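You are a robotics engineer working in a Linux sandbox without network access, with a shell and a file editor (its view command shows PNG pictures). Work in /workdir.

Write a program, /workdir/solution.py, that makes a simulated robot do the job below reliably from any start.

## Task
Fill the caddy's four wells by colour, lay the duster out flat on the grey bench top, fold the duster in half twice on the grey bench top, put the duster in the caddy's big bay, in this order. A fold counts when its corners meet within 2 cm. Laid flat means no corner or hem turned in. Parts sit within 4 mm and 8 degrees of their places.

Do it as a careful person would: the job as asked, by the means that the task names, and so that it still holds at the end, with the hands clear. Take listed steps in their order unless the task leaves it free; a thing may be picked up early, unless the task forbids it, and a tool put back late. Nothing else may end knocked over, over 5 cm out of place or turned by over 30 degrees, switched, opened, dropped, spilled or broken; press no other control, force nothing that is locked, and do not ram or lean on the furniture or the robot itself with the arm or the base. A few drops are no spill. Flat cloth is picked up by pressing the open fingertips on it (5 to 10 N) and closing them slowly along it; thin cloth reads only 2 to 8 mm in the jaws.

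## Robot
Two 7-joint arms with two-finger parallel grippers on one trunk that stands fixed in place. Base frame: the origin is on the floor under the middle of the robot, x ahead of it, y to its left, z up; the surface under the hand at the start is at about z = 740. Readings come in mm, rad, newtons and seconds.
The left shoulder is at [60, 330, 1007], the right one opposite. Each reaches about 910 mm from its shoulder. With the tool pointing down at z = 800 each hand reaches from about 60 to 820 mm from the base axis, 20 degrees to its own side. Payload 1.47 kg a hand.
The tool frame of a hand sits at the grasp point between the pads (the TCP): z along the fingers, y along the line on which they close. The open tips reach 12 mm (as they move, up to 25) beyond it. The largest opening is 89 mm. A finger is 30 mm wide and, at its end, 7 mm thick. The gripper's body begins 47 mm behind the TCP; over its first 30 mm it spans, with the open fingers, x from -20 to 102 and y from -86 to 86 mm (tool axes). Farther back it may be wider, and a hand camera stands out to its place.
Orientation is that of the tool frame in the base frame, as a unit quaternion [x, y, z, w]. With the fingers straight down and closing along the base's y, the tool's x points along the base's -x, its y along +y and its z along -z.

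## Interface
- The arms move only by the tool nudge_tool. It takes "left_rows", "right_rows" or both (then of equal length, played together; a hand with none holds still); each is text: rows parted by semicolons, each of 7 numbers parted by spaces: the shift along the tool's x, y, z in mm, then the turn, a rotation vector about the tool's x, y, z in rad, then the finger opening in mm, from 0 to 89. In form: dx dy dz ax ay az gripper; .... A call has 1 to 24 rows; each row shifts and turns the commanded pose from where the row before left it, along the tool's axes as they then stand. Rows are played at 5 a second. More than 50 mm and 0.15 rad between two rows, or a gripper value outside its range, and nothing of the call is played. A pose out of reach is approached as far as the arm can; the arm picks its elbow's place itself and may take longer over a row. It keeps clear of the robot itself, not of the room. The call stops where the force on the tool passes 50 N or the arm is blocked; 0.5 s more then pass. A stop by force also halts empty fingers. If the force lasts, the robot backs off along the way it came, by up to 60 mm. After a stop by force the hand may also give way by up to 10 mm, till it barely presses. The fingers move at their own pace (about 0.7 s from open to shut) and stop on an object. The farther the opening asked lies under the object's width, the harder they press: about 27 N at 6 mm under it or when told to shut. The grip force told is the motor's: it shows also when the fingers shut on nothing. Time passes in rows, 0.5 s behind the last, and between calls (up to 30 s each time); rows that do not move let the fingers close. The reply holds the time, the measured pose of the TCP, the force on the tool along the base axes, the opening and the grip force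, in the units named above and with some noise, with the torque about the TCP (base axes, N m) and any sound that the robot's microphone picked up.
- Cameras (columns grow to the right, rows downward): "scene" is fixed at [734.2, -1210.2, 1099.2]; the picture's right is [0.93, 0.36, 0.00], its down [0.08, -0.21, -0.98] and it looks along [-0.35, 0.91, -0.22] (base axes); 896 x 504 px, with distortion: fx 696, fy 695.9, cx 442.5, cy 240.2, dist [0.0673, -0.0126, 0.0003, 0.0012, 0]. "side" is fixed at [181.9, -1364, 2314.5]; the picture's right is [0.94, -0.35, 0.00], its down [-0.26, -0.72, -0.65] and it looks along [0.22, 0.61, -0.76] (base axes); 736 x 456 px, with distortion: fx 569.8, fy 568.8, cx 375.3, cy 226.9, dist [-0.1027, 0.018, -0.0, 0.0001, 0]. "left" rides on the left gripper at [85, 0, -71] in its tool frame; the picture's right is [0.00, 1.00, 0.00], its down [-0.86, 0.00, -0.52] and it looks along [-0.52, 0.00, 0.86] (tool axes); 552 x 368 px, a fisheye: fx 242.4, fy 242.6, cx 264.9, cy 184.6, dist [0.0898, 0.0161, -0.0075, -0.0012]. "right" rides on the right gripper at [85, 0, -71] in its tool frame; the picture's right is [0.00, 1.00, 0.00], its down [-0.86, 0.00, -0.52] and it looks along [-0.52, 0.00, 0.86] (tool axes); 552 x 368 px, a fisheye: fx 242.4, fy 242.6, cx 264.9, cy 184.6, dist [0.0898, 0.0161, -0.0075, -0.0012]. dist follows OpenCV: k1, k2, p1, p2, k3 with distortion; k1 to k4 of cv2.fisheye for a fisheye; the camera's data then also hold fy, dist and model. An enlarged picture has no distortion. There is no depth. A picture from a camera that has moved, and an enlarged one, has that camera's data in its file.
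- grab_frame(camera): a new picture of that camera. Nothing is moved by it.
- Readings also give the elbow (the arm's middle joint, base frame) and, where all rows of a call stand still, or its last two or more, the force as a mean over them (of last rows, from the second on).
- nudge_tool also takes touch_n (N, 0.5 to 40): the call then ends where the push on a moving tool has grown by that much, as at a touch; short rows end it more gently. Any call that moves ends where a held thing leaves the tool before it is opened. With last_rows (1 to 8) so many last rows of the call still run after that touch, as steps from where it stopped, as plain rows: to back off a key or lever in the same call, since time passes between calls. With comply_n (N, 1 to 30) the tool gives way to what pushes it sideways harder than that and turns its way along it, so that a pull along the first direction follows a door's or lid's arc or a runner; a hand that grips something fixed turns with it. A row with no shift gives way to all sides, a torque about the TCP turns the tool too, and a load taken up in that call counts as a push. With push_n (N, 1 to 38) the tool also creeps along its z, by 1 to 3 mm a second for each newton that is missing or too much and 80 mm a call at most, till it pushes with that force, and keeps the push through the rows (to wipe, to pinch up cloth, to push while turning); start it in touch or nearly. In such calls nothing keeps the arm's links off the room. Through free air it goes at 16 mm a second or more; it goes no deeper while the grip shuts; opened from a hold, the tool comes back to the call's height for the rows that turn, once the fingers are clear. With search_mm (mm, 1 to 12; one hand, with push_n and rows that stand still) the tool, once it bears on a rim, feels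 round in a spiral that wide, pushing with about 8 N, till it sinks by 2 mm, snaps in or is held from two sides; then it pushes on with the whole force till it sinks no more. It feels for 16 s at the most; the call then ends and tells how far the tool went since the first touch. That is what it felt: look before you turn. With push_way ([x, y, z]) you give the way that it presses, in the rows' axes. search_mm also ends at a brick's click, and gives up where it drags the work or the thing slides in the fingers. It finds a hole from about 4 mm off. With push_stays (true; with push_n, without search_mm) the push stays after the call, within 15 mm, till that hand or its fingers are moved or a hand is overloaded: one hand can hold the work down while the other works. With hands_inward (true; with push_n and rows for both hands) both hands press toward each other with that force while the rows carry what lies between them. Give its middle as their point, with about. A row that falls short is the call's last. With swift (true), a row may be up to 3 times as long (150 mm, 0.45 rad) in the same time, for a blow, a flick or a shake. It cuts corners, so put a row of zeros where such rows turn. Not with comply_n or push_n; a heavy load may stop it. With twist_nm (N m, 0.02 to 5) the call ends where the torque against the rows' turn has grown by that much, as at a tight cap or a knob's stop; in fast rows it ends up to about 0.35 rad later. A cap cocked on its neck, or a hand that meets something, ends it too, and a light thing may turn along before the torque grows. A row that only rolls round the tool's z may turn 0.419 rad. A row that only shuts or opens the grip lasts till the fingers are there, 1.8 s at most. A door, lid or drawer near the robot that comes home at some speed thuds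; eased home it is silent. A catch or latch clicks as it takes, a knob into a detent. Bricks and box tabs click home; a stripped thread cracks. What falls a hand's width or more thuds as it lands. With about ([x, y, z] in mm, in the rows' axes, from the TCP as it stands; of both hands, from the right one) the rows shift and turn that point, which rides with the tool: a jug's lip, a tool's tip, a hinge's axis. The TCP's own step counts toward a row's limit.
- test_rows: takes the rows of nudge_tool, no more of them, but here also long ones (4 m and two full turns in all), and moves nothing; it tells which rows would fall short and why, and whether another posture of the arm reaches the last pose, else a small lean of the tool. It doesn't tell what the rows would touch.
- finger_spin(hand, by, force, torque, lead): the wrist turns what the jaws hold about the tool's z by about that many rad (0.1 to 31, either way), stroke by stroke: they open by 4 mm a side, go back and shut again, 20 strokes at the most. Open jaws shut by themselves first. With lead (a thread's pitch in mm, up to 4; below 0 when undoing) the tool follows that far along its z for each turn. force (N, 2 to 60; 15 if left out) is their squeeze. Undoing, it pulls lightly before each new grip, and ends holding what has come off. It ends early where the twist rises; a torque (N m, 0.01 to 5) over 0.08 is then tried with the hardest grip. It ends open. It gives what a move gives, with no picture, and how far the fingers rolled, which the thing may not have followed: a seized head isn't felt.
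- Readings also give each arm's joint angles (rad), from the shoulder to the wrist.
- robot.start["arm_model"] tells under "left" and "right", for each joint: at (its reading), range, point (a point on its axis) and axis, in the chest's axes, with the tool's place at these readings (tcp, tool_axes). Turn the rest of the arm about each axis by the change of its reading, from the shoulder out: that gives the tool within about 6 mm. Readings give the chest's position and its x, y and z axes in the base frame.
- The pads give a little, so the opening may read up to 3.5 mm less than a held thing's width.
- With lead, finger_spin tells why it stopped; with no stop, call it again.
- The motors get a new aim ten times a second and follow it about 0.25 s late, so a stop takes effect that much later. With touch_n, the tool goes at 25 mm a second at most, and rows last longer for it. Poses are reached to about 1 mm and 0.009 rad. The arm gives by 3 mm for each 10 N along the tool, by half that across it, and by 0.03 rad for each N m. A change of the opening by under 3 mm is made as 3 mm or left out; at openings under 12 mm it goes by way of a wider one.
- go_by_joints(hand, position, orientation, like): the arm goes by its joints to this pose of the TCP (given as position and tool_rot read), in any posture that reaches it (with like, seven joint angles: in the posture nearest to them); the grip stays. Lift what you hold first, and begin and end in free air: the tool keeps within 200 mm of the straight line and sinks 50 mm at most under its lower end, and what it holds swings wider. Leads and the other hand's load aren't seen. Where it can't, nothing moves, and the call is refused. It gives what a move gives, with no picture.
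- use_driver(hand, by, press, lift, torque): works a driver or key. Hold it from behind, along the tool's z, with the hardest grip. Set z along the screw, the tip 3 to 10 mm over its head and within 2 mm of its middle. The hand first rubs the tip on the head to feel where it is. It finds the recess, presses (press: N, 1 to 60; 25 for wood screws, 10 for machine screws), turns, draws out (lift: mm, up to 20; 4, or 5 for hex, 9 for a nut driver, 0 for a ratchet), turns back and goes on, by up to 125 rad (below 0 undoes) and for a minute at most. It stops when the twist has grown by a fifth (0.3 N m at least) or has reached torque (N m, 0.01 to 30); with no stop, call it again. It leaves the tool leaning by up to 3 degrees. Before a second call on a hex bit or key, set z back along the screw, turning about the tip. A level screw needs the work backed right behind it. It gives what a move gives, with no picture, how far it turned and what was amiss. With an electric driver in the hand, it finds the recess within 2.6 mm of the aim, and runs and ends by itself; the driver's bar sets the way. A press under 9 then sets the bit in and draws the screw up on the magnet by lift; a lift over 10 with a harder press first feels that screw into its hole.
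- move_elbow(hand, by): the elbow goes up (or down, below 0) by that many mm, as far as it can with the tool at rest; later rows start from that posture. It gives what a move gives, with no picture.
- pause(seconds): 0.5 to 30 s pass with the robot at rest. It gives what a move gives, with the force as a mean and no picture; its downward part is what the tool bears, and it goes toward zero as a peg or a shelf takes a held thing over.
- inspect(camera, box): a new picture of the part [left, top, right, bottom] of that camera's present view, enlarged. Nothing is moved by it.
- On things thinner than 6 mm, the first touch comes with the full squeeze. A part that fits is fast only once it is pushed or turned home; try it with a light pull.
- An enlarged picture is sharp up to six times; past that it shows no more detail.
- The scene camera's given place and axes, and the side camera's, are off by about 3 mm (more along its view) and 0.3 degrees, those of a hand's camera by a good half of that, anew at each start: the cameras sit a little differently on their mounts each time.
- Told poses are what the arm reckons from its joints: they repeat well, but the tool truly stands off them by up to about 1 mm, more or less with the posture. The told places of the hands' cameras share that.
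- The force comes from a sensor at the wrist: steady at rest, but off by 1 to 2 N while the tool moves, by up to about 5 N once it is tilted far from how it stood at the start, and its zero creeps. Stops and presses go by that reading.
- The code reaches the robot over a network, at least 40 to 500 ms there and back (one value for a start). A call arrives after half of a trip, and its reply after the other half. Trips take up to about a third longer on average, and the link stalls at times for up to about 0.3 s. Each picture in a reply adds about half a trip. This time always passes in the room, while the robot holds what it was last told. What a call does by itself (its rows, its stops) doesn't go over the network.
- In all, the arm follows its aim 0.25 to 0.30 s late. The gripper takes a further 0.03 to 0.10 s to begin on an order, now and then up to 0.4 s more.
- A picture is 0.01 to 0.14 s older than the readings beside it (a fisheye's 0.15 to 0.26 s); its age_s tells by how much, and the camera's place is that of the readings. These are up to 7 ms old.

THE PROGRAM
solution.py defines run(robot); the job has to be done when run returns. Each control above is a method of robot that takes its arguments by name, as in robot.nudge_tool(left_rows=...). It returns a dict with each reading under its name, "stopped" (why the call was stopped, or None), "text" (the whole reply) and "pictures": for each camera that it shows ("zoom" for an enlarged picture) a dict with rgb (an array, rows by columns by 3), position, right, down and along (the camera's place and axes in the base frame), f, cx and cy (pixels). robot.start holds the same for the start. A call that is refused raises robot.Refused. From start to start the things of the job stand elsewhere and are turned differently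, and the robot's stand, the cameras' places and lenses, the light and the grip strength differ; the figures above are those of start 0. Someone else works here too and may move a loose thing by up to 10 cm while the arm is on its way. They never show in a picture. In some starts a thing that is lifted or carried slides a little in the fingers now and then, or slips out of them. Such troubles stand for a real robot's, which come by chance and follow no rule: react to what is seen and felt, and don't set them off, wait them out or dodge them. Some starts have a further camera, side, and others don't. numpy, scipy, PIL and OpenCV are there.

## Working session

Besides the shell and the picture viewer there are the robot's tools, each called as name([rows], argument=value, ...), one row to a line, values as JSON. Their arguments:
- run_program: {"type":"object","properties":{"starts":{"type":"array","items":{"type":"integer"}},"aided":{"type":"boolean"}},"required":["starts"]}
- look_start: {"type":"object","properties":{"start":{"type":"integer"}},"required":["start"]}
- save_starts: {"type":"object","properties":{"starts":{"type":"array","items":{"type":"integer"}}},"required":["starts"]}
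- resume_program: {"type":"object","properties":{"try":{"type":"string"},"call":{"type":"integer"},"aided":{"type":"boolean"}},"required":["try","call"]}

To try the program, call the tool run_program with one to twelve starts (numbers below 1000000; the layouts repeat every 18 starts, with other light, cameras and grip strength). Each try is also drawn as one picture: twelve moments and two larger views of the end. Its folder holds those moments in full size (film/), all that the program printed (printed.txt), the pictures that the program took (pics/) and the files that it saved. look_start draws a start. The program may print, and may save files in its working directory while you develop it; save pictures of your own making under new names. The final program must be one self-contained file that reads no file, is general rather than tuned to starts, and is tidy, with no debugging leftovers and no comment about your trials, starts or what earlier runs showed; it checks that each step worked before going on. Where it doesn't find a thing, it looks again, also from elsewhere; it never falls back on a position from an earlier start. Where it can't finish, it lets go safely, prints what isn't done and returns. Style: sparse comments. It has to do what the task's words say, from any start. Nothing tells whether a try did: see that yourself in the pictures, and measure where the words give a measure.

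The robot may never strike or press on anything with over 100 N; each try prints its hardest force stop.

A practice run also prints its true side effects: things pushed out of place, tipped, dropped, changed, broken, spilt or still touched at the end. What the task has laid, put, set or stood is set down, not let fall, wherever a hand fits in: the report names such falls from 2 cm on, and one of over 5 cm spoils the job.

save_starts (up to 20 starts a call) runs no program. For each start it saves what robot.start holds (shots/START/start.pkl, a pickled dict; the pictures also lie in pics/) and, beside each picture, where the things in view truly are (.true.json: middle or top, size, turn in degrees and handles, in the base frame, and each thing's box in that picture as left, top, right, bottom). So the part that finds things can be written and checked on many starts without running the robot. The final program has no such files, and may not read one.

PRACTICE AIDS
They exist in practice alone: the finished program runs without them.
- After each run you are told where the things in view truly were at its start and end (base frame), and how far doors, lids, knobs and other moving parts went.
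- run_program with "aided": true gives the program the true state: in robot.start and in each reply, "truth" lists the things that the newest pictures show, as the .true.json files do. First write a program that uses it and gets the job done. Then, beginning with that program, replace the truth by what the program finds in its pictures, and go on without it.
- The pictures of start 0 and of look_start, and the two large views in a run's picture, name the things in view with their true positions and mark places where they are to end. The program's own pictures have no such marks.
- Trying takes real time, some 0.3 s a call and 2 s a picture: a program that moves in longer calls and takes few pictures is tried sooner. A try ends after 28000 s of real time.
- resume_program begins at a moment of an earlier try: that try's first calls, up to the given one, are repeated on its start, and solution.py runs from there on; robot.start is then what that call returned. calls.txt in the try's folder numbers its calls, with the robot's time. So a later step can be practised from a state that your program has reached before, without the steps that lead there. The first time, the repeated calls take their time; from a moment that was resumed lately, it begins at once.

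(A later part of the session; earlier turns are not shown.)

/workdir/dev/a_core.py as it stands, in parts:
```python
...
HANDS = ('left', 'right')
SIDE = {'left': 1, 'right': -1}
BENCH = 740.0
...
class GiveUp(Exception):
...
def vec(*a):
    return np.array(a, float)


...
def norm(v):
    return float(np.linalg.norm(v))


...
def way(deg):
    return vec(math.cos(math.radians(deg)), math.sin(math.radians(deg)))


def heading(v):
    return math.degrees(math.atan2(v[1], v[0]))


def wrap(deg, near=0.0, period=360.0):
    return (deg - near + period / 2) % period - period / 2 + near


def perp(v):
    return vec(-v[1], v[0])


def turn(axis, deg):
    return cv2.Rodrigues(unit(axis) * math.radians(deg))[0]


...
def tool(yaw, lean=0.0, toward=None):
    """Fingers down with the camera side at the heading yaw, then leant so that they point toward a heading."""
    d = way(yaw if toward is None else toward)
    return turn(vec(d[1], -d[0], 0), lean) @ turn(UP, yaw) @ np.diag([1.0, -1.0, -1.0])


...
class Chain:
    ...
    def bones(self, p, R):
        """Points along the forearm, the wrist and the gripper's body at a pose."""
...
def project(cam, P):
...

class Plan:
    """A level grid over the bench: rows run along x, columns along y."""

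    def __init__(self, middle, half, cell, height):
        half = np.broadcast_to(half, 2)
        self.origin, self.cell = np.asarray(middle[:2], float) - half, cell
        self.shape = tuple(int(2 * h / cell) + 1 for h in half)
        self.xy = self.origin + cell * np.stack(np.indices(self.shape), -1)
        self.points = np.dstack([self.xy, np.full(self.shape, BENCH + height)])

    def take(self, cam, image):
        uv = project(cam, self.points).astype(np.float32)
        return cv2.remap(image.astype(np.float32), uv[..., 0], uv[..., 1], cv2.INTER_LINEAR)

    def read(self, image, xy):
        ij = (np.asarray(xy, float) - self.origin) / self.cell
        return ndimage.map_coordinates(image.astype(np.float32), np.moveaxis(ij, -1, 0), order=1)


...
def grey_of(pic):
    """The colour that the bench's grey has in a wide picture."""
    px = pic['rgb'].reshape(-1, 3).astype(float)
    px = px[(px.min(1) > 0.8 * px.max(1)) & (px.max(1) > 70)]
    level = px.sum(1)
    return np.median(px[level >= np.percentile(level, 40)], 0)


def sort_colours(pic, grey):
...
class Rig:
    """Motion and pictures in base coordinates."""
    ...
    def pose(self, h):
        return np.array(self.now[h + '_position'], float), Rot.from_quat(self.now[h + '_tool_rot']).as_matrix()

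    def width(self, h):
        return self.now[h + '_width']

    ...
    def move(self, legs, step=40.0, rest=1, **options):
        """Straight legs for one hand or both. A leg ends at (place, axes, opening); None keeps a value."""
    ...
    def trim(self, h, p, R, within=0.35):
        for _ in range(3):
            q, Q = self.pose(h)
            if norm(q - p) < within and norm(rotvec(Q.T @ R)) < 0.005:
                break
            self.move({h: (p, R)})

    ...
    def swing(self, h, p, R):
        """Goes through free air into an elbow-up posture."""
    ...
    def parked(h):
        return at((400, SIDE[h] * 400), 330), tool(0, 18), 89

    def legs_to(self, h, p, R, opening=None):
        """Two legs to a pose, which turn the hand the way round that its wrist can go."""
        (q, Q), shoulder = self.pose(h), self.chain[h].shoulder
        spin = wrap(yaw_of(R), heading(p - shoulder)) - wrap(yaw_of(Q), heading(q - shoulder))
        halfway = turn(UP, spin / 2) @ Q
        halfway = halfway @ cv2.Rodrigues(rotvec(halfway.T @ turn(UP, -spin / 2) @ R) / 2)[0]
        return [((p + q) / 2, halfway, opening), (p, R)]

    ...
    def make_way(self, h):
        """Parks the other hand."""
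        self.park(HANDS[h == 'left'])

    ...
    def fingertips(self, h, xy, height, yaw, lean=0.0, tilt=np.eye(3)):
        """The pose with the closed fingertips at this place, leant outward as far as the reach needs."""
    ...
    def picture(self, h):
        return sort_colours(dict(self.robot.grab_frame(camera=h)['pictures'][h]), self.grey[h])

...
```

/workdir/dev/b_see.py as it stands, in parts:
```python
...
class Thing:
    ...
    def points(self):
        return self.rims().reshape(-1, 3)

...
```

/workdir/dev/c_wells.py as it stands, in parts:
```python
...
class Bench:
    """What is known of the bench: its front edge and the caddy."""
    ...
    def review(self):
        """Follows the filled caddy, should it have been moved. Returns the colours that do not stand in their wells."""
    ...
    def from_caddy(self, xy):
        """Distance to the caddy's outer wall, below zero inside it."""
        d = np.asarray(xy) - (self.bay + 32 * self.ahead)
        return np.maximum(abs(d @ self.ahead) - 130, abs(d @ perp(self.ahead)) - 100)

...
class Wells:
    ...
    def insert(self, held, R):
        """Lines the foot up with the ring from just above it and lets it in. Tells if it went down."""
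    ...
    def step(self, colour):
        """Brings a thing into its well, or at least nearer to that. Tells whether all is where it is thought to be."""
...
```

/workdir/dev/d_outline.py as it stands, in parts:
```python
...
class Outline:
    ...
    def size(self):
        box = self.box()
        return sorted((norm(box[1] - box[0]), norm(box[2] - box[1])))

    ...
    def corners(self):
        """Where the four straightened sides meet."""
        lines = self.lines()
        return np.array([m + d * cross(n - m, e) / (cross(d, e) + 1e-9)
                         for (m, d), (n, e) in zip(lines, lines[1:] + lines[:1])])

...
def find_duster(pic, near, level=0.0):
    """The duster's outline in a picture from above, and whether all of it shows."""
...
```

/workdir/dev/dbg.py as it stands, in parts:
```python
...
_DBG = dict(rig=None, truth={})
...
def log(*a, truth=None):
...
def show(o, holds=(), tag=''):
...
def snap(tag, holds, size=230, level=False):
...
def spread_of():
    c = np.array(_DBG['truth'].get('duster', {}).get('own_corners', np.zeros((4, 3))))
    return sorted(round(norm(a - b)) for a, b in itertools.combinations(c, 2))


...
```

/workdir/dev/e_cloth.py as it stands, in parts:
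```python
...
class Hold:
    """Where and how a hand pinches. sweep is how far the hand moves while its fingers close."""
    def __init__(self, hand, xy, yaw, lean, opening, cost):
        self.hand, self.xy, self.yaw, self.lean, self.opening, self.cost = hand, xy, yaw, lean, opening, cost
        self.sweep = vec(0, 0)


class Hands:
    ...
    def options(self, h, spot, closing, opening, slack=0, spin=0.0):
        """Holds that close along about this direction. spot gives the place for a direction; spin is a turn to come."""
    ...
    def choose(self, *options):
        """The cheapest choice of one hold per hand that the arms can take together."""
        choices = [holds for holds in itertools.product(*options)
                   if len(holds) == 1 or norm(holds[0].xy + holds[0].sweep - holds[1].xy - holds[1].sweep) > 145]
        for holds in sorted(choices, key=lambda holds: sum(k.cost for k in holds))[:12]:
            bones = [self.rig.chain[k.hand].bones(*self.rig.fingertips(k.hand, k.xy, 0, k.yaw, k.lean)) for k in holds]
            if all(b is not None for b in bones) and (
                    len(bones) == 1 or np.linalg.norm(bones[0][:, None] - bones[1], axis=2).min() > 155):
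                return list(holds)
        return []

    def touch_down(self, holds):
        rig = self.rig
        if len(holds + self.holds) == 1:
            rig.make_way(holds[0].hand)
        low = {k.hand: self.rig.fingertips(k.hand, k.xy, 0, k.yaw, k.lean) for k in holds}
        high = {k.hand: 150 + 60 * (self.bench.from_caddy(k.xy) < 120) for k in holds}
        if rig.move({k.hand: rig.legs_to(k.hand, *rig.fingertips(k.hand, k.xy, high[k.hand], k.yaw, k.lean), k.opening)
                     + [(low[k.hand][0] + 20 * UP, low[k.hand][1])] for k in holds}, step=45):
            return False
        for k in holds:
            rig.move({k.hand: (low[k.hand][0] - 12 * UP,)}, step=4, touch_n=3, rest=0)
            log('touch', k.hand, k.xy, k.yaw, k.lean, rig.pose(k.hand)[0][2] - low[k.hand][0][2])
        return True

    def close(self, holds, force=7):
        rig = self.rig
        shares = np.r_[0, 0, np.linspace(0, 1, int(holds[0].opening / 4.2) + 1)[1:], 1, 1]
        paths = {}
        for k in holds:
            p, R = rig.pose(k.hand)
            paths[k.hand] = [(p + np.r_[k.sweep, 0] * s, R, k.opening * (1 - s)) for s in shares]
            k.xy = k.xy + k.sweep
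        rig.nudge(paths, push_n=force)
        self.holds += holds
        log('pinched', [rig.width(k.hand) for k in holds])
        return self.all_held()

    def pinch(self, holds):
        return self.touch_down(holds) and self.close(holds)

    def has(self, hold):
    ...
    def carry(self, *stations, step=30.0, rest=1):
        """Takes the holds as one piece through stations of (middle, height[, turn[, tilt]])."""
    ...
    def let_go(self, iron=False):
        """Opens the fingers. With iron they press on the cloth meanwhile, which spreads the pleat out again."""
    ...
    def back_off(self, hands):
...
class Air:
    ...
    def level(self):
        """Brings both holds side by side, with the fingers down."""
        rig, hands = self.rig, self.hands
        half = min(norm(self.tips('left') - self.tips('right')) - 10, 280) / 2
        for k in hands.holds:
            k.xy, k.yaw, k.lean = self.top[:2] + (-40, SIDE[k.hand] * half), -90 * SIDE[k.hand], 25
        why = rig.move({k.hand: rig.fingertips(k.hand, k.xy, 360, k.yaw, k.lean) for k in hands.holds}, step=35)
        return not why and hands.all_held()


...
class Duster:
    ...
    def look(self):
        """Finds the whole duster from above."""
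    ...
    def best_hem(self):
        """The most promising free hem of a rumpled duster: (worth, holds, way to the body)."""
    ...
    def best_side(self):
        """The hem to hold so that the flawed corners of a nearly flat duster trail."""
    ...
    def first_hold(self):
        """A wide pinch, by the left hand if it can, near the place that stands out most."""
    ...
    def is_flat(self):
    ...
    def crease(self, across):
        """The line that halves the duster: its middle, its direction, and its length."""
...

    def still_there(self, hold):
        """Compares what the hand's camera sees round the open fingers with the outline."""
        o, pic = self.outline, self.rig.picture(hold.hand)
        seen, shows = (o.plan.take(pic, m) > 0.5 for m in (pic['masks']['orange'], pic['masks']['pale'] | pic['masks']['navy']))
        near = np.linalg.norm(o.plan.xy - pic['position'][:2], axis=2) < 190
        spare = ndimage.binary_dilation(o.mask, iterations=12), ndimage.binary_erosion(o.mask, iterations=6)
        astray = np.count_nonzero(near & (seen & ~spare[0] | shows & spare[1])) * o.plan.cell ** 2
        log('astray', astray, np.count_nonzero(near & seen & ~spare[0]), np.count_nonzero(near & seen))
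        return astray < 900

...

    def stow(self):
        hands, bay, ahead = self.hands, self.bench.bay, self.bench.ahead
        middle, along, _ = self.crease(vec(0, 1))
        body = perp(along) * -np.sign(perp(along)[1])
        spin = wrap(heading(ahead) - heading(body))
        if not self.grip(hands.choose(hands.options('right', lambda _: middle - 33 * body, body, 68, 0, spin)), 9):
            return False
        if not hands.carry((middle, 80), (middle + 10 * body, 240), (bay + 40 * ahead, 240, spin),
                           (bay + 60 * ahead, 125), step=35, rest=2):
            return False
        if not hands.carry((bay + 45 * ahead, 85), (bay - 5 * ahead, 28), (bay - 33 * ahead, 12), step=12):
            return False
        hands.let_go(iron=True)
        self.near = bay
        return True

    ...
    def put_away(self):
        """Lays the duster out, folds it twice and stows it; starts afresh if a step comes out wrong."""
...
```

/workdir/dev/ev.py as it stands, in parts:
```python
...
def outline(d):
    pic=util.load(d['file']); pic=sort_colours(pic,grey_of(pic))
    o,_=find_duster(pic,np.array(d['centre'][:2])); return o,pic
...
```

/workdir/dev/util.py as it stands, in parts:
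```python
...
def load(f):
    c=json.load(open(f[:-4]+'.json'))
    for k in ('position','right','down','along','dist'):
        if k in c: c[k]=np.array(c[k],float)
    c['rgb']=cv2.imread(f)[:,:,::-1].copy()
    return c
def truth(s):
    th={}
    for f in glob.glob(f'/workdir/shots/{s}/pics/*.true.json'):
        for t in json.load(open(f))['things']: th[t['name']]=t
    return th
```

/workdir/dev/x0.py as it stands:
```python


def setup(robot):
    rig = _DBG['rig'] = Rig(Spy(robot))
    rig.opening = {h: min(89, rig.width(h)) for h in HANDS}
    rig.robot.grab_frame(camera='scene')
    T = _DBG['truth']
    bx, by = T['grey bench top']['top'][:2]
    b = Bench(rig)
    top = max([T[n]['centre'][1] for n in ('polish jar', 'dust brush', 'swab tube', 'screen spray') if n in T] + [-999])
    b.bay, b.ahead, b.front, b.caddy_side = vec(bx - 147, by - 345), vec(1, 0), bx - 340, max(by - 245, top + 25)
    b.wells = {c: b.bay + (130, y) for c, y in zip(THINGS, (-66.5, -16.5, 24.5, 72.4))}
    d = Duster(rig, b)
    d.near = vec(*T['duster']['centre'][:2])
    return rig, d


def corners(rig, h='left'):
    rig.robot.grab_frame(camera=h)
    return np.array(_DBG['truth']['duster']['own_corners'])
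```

View /workdir/v/a.png

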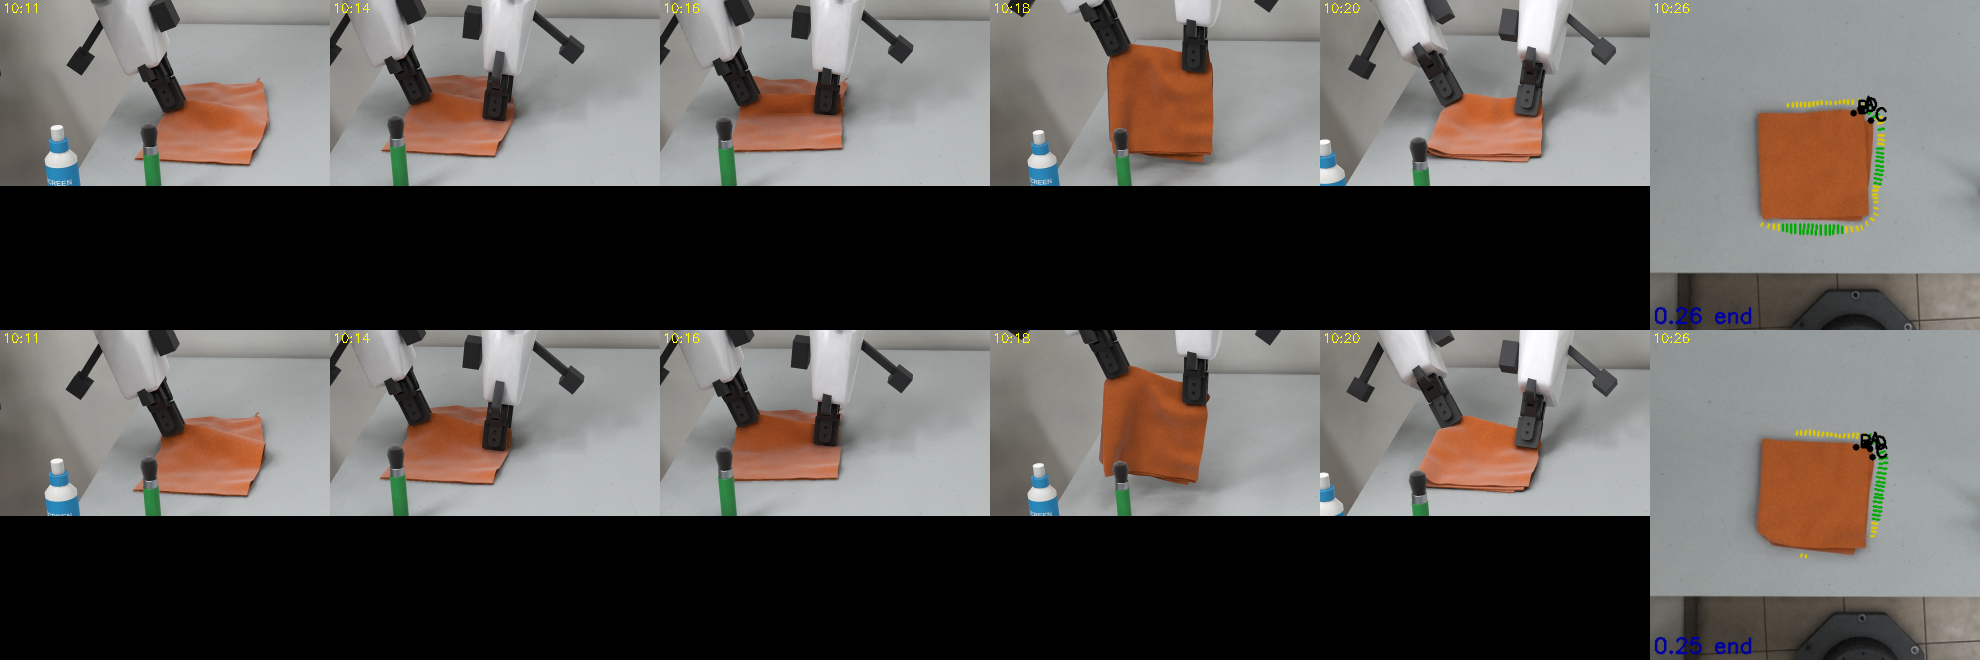

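```bash
cd /workdir/dev; cat > x3.py <<'EOF'


def run(robot):
    n = int(open('/tmp/variant').read()); open('/tmp/variant', 'w').write(str(n + 1))
    rig, d = setup(robot)
    hands = d.hands
    o = d.look()
    middle, along, length = d.crease(vec(0, 1))
    along = along * np.sign(along[0])
    lift, opening, force = [(10, 50, 14), (16, 56, 20)][n]
    toward = vec(0, 1)
    far = Hold('left', middle + (length / 2 - 28) * along, heading(along), -8, opening, 0)
    near = Hold('right', middle - (length / 2 - 20) * along, heading(along) + 180, -22, 44, 0)
    log('start', middle, along * 100, o.corners().tolist(), truth='duster')
    hands.touch_down([far, near])
    hands.close([near], 9)
    hands.carry((near.xy, lift), step=10)
    snap('ridge', [near], 130)
    hands.close([far], force)
    snap('shut', [far], 130)
    middle = hands.middle()
    end = vec(middle[0], 170)
    lean = 0, turn(np.r_[perp(toward), 0], 35)
    hands.carry((middle, 150), (end - 185 * toward, 150), step=22, rest=2)
    log('jaws', rig.width('left'), rig.width('right'))
    snap('hang', [far, near], 130)
    hands.carry((end - 150 * toward, 110), (end - 40 * toward, 25, *lean), (end, 4, *lean), step=15)
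    snap('laid', [far, near], 130)
    hands.let_go()
    d.near = end - 65 * toward
    o = d.look()
    show(o, [], 'end')
    log('end', o.size(), spread_of(), truth='duster')
EOF
echo 0 > /tmp/variant; ./mk.sh a_core.py dbg.py b_see.py c_wells.py d_outline.py e_cloth.py x0.py x3.py; python3 lint.py
```

```text
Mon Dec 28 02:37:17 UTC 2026
never used Wells
never used locate_front
never used fill
never used drawn_in
never used put_away
```

resume_program(try="015_start10", call=51, aided=true)

```text
start 10: the program ran to its end; ended at 199 s after 25 calls; force stops 0; side effects: none; picture: runs/031_start10/film.png
truly, at the start (base frame, mm): screen spray middle [465.0, -185.0, 800.0], turned 169.0 degrees; swab tube middle [502.0, -354.0, 789.0], turned -119.0 degrees; dust brush middle [549.0, -124.0, 790.0], turned -59.0 degrees; polish jar middle [514.0, -554.0, 768.0], turned -10.0 degrees; duster middle [594.0, 250.0, 761.0], its own corners [[607.0, 351.0, 741.0], [644.0, 279.0, 748.0], [522.0, 130.0, 741.0], [567.0, 310.0, 741.0]], 25% lying open; grey bench top top [785.0, -30.0, 740.0], turned -90.0 degrees; caddy's big bay top [638.0, -375.0, 744.0], turned -90.0 degrees
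truly, at the end (base frame, mm): screen spray middle [465.0, -185.0, 800.0], turned 169.0 degrees; swab tube middle [502.0, -354.0, 789.0], turned -119.0 degrees; dust brush middle [549.0, -124.0, 790.0], turned -59.0 degrees; polish jar middle [514.0, -554.0, 768.0], turned -10.0 degrees; duster middle [585.0, 114.0, 745.0], its own corners [[662.0, 52.0, 746.0], [653.0, 50.0, 744.0], [644.0, 33.0, 741.0], [661.0, 49.0, 746.0]], 27% lying open; grey bench top top [785.0, -30.0, 740.0], turned -90.0 degrees; caddy's big bay top [638.0, -375.0, 744.0], turned -90.0 degrees; cleaning caddy middle [670.0, -375.0, 755.0], turned -90.0 degrees
```

resume_program(try="015_start10", call=51, aided=true)

```text
start 10: the program ran to its end; ended at 199 s after 26 calls; force stops 0; side effects: none; picture: runs/032_start10/film.png
truly, at the start (base frame, mm): screen spray middle [465.0, -185.0, 800.0], turned 169.0 degrees; swab tube middle [502.0, -354.0, 789.0], turned -119.0 degrees; dust brush middle [549.0, -124.0, 790.0], turned -59.0 degrees; polish jar middle [514.0, -554.0, 768.0], turned -10.0 degrees; duster middle [594.0, 250.0, 761.0], its own corners [[607.0, 351.0, 741.0], [644.0, 279.0, 748.0], [522.0, 130.0, 741.0], [567.0, 310.0, 741.0]], 25% lying open; grey bench top top [785.0, -30.0, 740.0], turned -90.0 degrees; caddy's big bay top [638.0, -375.0, 744.0], turned -90.0 degrees
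truly, at the end (base frame, mm): screen spray middle [465.0, -185.0, 800.0], turned 169.0 degrees; swab tube middle [502.0, -354.0, 789.0], turned -119.0 degrees; dust brush middle [549.0, -124.0, 790.0], turned -59.0 degrees; polish jar middle [514.0, -554.0, 768.0], turned -10.0 degrees; duster middle [588.0, 120.0, 745.0], its own corners [[668.0, 54.0, 742.0], [644.0, 53.0, 742.0], [637.0, 39.0, 741.0], [662.0, 50.0, 741.0]], 27% lying open; grey bench top top [785.0, -30.0, 740.0], turned -90.0 degrees; caddy's big bay top [638.0, -375.0, 744.0], turned -90.0 degrees; cleaning caddy middle [670.0, -375.0, 755.0], turned -90.0 degrees
```

```bash
cd /workdir; for r in 031 032; do cut -c1-220 runs/${r}_start10/log.txt | grep -v touch; done; python3 dev/rows.py 330 5 'xxx' runs/031_start10 runs/032_start10
```

```text
[3 151s 8w] start [585.2 126.6] [100.   -0.7] ((658.2 -22.3) (657.5 274.5) (512.5 274.6) (512.5 -20.5)) | TRUE 660,-19,743 656,272,753 655,277,741 660,-16,741 0.53
[8 168s 53w] pinched (4.00)
[11 169s 65w] ridge | TRUE 633,-16,743 638,268,753 638,273,741 635,-15,741 0.46
[12 179s 115w] pinched (5.90)
[13 179s 117w] shut | TRUE 655,5,743 664,245,753 665,250,741 656,6,741 0.43
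[14 182s 137w] jaws 4.40 2.40
[15 182s 139w] hang | TRUE 653,-24,762 640,4,753 635,-11,741 651,-23,759 0.07
[17 187s 168w] laid | TRUE 662,53,747 653,51,744 644,34,741 661,51,746 0.25
[22 199s 189w] >> end
[22 199s 189w] end (156.0 159.0) (3 8 9 19 24 27) | TRUE 662,52,746 653,50,744 644,33,741 661,49,746 0.27
[3 151s 8w] start [585.2 126.6] [100.   -0.7] ((658.2 -22.3) (657.5 274.5) (512.5 274.6) (512.5 -20.5)) | TRUE 660,-19,743 656,272,753 655,277,741 660,-16,741 0.53
[8 171s 68w] pinched (4.00)
[11 172s 79w] ridge | TRUE 651,-19,742 636,268,753 635,273,741 651,-16,741 0.48
[12 177s 103w] pinched (4.40)
[13 177s 105w] shut | TRUE 678,12,743 665,242,753 665,248,741 678,12,741 0.44
[14 181s 129w] jaws 4.00 3.50
[15 181s 130w] hang | TRUE 666,-28,770 633,-3,748 638,-14,742 656,-25,756 0.08
[17 186s 170w] laid | TRUE 675,60,742 651,57,742 645,42,741 669,56,741 0.26
[23 199s 193w] >> end
[23 199s 193w] end (153.1 172.0) (7 16 18 24 27 34) | TRUE 668,54,742 644,53,742 637,39,741 662,50,741 0.27
```

View /workdir/v/a.png

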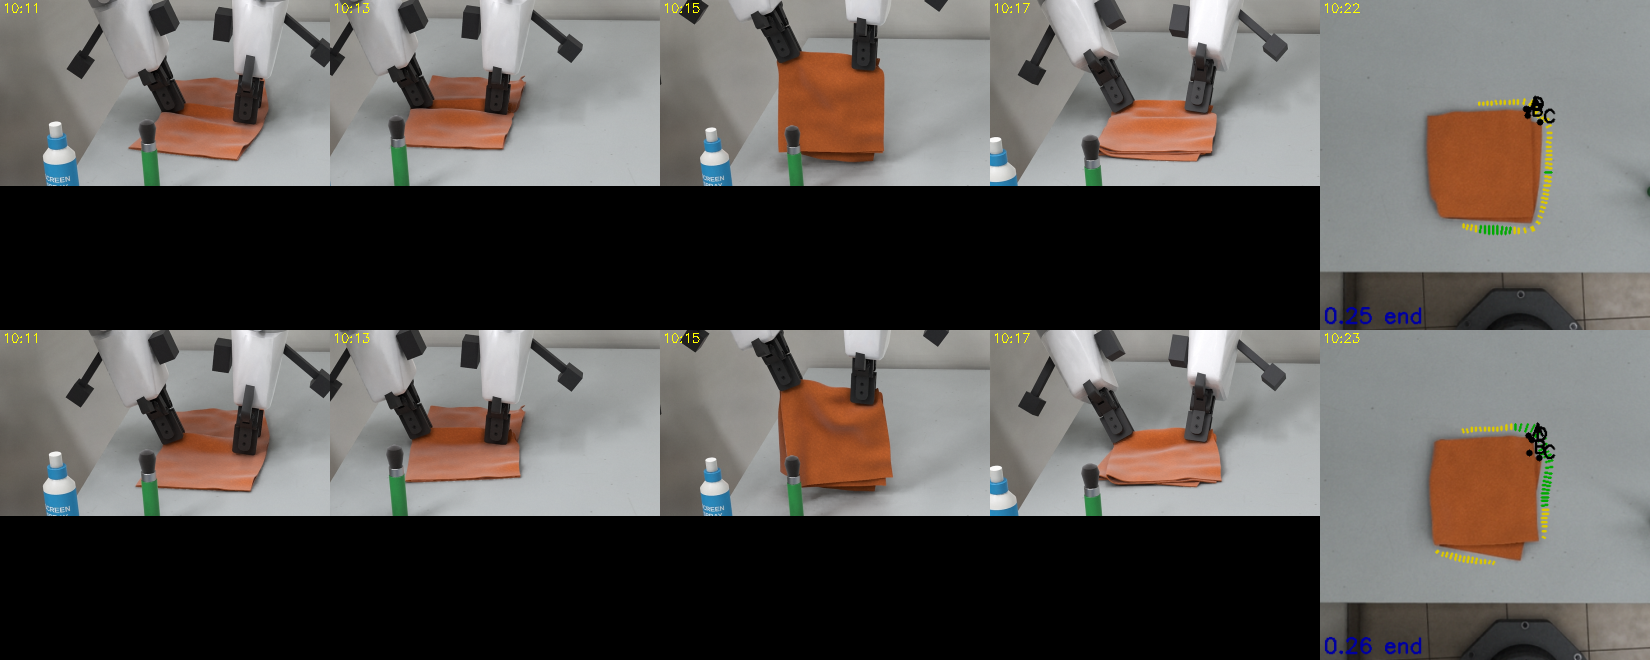

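```bash
cd /workdir/dev; python3 - <<'EOF'
s=open('e_cloth.py').read()
def between(a,b,new):
    global s
    i=s.index(a); j=s.index(b,i)
    s=s[:i]+new+s[j:]
def rep(a,b):
    global s
    assert s.count(a)==1,(s.count(a),a)
    s=s.replace(a,b)
between("    def touch_down(self, holds):","    def close(self, holds",'''    def hover(self, k, height):
        return self.rig.fingertips(k.hand, k.xy, height, k.yaw, k.lean)

    def approach(self, holds):
        rig = self.rig
        if len(holds) == 1:
            rig.make_way(holds[0].hand)
        return not rig.move({k.hand: rig.legs_to(k.hand, *self.hover(k, 150 + 60 * (self.bench.from_caddy(k.xy) < 120)), k.opening)
                             + [self.hover(k, 20)] for k in holds}, step=45)

    def touch(self, holds):
        for k in holds:
            self.rig.move({k.hand: [self.hover(k, 14), self.hover(k, -12)]}, step=4, touch_n=3, rest=0)
            log('touch', k.hand, k.xy, k.yaw, k.lean, self.rig.pose(k.hand)[0][2] - self.hover(k, 0)[0][2])

''')
rep('''        return self.touch_down(holds) and self.close(holds)
''','''        if not self.approach(holds):
            return False
        self.touch(holds)
        return self.close(holds)
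''')
rep("self.rig.chain[k.hand].bones(*self.rig.fingertips(k.hand, k.xy, 0, k.yaw, k.lean))","self.rig.chain[k.hand].bones(*self.hover(k, 0))")
rep("rig.move({k.hand: rig.fingertips(k.hand, k.xy, 360, k.yaw, k.lean) for k in hands.holds}, step=35)","rig.move({k.hand: hands.hover(k, 360) for k in hands.holds}, step=35)")
between("    def still_there(self, hold):","    def stow(self):",'''    def still_there(self, pic):
        """Compares what a hand's camera sees round the open fingers with the outline."""
        o = self.outline
        seen, bare = (o.plan.take(pic, m) > 0.5 for m in (pic['masks']['orange'], pic['masks']['pale'] | pic['masks']['navy']))
        near = np.linalg.norm(o.plan.xy - pic['position'][:2], axis=2) < 190
        spare = ndimage.binary_dilation(o.mask, iterations=12), ndimage.binary_erosion(o.mask, iterations=6)
        astray = np.count_nonzero(near & (seen & ~spare[0] | bare & spare[1])) * o.plan.cell ** 2
        log('astray', astray)
        return astray < 2000

    @staticmethod
    def ends(hold, pic):
        """How far the duster reaches to either side of a hold, along the way that the fingers close."""
        steps = np.arange(-190, 190, 0.5)
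        lines = [hold.xy + steps[:, None] * way(hold.yaw + 90) + d * way(hold.yaw) for d in (-8, 0, 8)]
        seen = np.mean([sample(pic, 'orange', np.c_[line, np.full(len(line), BENCH + 2)]) for line in lines], 0) > 0.5
        return steps[seen][[0, -1]] if seen.any() else vec(0, 0)

    def between_fingers(self, hold, pic):
        """Where the picture shows the middle between the open fingertips, from where it should be."""
        p, R = self.rig.pose(hold.hand)
        steps = np.arange(0, hold.opening / 2 + 10, 0.2)
        shut = [sample(pic, 'orange', p + R @ (8, 0, 12) - side * steps[:, None] * R[:, 1]) < 0.5 for side in (1, -1)]
        gaps = [steps[s.argmax()] for s in shut]
        return (gaps[0] - gaps[1]) / 2 if abs(sum(gaps) - hold.opening) < 16 and abs(gaps[0] - gaps[1]) < 10 else 0.0

    def grip(self, holds, force, centre=None):
        """Pinches the laid-out duster, unless it has been moved meanwhile. centre is a shift from its true middle."""
        hands = self.hands
        there = bool(holds) and hands.approach(holds)
        pics = [self.rig.picture(k.hand) for k in holds]
        if not there or not self.still_there(pics[0]):
            if holds:
                hands.back_off([k.hand for k in holds])
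            return False
        for k, pic in zip(holds, pics):
            if centre is not None:
                ends = self.ends(k, pic)
                shift = ends.mean() - self.between_fingers(k, pic)
                log('centre', k.hand, k.xy, k.yaw, ends, self.between_fingers(k, pic), truth='duster')
                k.xy, k.length = k.xy + centre + np.clip(shift, -15, 15) * way(k.yaw + 90), np.ptp(ends)
        hands.touch(holds)
        return hands.close(holds, force)

    def has_both_layers(self):
        """A pinch that has the lower layer too draws the ends in, and farther still when it is lifted."""
        hands, hold = self.hands, self.hands.holds[0]
        drawn = [hold.length - np.ptp(self.ends(hold, self.rig.picture(hold.hand)))]
        log('drawn', drawn, truth='duster')
        if 2.9 < self.rig.width(hold.hand) < 7.5 and drawn[0] > 0.55 * hold.opening and hands.carry((hold.xy, 28), step=8):
            drawn.append(hold.length - np.ptp(self.ends(hold, self.rig.picture(hold.hand))))
            log('drawn', drawn, self.rig.width(hold.hand), truth='duster')
            if drawn[1] > drawn[0] + 8:
                return True
            hands.carry((hold.xy, 2), step=8)
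            hold.opening += 20
        hands.let_go(iron=True)
        return False

    def fold(self, toward, end, drag):
        """Lifts the duster by its crease, so that the halves hang together, and trails both down the same way."""
        hands = self.hands
        spin = wrap(heading(toward) - hands.holds[0].yaw - 90, 0, 180)
        start, tilt = end - drag * toward, turn(np.r_[perp(toward), 0], 35)
        if not hands.carry((hands.middle(), 160), (start - 165 * toward, 160, spin), step=22, rest=2):
            return False
        snap('hang', hands.holds, 130)
        if not hands.carry((start - 125 * toward, 115), (start - 15 * toward, 25, 0, tilt), (end - 15 * toward, 14, 0, tilt),
                           (end, 4, 0, tilt), step=15):
            return False
        hands.let_go()
        self.near = end - 65 * toward
        return True

    def fold_first(self, attempt):
        middle, along, length = self.crease(vec(1, 0))
        along = along * np.sign(along[1])
        holds = self.hands.choose(*[
            self.hands.options(h, lambda _: middle + SIDE[h] * (length / 2 - 20) * along, perp(along), 36) for h in HANDS])
        end = vec(max(self.bench.front + 35, 450), self.place[1])
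        return self.grip(holds, 7, vec(1, 0)) and self.fold(vec(-1, 0), end, 45)

    def fold_second(self, attempt):
        middle, along, _ = self.crease(vec(0, 1))
        holds = self.hands.choose(self.hands.options('left', lambda _: middle, perp(along), (44, 48, 41)[attempt % 3]))
        end = vec(middle[0], max(self.bench.caddy_side + 90, 10))
        return self.grip(holds, 14, vec(0, 2)) and self.has_both_layers() and self.fold(vec(0, -1), end, 85)

''')
rep("    def stow(self):","    def stow(self, attempt):")
rep("body = perp(along) * -np.sign(perp(along)[1])","body = perp(along) * np.sign(perp(along)[1])")
rep('''        for _ in range(3):
            if step == self.stow:
                self.bench.review()
            done = step()''','''        for attempt in range(5):
            if step == self.stow:
                self.bench.review()
            done = step(attempt)''')
rep("        self.sweep = vec(0, 0)\n","        self.sweep, self.length = vec(0, 0), None\n")
open('e_cloth.py','w').write(s)
s=open('a_core.py').read()
rep("class Plan:",'''def sample(pic, colour, points):
    """How much of a colour shows at these points."""
    return ndimage.map_coordinates(pic['masks'][colour].astype(float), project(pic, points).T[::-1], order=1)


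class Plan:''')
open('a_core.py','w').write(s)
EOF
cat > m6.py <<'EOF'


def run(robot):
    rig, d = setup(robot)
    for h in HANDS:
        rig.swing(h, *rig.parked(h)[:2])
    d.bench.review = lambda: None
    look = d.look

    def limited():
        o = look()
        if rig.now['time'] > LIMIT:
            show(o, [], 'out of time')
            raise GiveUp('time')
        return o
    d.look = limited
    try:
        d.put_away()
        log('DONE')
    except GiveUp as e:
        log('gave up', e)


LIMIT = 400
EOF
./mk.sh a_core.py dbg.py b_see.py c_wells.py d_outline.py e_cloth.py x0.py m6.py; python3 lint.py; python3 - <<'EOF'
import sys; sys.path.insert(0,'/workdir'); sys.path.insert(0,'/workdir/dev')
import os; os.makedirs('/tmp/t6start0',exist_ok=True); os.chdir('/tmp/t6start0'); open('log.txt','w')
import solution as S, util, pickle, numpy as np, time
print(S.tool(30)[:,1], S.way(30+90))
class R: pass
D=pickle.load(open('/tmp/ds.pkl','rb'))
sel=[d for d in D if d['share']>0.89 and d['name'].startswith('019')][::4]+[d for d in D if 0.4<d['share']<0.89 and d['name'].startswith('019')][::9]+[d for d in D if d['share']<0.3][::30]
for e in sel:
    s=int(e['name'].split(':')[1])
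    r=R(); r.start=pickle.load(open('/workdir/shots/%d/start.pkl'%(s%18),'rb'))
    rig=S.Rig(r); S._DBG['rig']=rig; S._DBG['n']=0
    T=util.truth(s%18); bx,by=T['grey bench top']['top'][:2]
    b=S.Bench(rig); b.bay,b.ahead,b.front,b.caddy_side=S.vec(bx-147,by-345),S.vec(1,0),bx-340,by-245
    b.wells={c:b.bay+(130,y) for c,y in zip(S.THINGS,(-66.5,-16.5,24.5,72.4))}
    d=S.Duster(rig,b)
    pic=util.load(e['file']); pic=S.sort_colours(pic,S.grey_of(pic))
    d.outline,_=S.find_duster(pic,np.array(e['centre'][:2])); o=d.outline
    t=time.time(); flat=d.is_flat()
    w,holds,body=d.best_side() if o.share>0.89 else d.best_hem()
    if w>0.95: S.show(o,holds,'%s %.2f'%('F' if flat else 'hem',w))
    else: d.first_hold()
    print('%.1f'%(time.time()-t),end=' ')
EOF
cd /workdir; grep -h "side\|flat" /tmp/t6start0/log.txt | cut -c1-110 | head -24; python3 - <<'EOF'
import cv2,glob,numpy as np,os
fs=sorted(glob.glob('/tmp/t6start0/v*_0.png'),key=os.path.getmtime)[-40:]
T=[cv2.resize(cv2.imread(f),(195,195),interpolation=cv2.INTER_AREA) for f in fs]; T+=[T[0]*0]*(-len(T)%10)
cv2.imwrite('/workdir/v/a.png',np.vstack([np.hstack(T[i:i+10]) for i in range(0,len(T),10)]))
EOF
```

```text
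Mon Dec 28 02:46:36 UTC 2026
never used Wells
never used locate_front
never used fill
[ 0.5 -0.9  0. ] [-0.5  0.9]
0.3 0.3 0.3 0.3 0.3 0.3 0.3 0.3 0.3 0.3 0.3 0.3 0.3 0.3 0.3 0.3 0.3 0.3 0.3 0.1 0.1 0.1 0.1 0.4 0.4 0.1 0.4 0.3 0.4 0.3 0.3 0.4 [0 0s 0w]   side -85.2 0 False 4.29
[0 0s 0w]   side -0.05 0.09 True 3.73
[0 0s 1w]   side 93.3 0 False 4.77
[0 0s 1w]   side -179.2 3.00 True 4.18
[0 0s 1w] flat? 0.94 [287. 291. 289. 291.] [12.  1.  3.  3.] 6.75 (1.00 0.06 0.06 0.10)
[0 0s 1w]   side -85.7 4.58 True 3.56
[0 0s 1w]   side 2.93 0.14 True 3.94
[0 0s 1w]   side 94.3 0 False 4.93
[0 0s 1w]   side -176.7 3.01 True 4.33
[0 0s 1w] flat? 0.93 [287. 288. 290. 289.] [15.  3.  1.  5.] 22.5 (1.00 0.10 0.08 0.25)
[0 0s 1w]   side -88.7 0 False 4.25
[0 0s 2w]   side -1.27 0.05 True 3.90
[0 0s 2w]   side 90.9 0 False 4.90
[0 0s 2w]   side 179.2 3.00 True 4.16
[0 0s 2w] flat? 0.95 [290. 292. 293. 291.] [1. 3. 5. 4.] 40.5 (0.07 0.00 0.26 0.02)
[0 0s 2w]   side -91.2 1.25 True 4.73
[0 0s 2w]   side -1.03 0.05 True 4.92
[0 0s 2w]   side 89.1 1.97 True 4.51
[0 0s 2w]   side 179.7 3.00 True 4.21
[0 0s 2w] flat? 0.93 [288. 282. 290. 288.] [6. 3. 4. 1.] 573.8 (0.67 0.46 0.16 0.46)
[0 0s 3w]   side -89.1 0 False 4.32
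[0 0s 3w]   side 0.13 0.05 True 3.86
[0 0s 3w]   side 89.8 1.93 True 4.30
[0 0s 3w]   side -179.6 3.00 True 3.87
```

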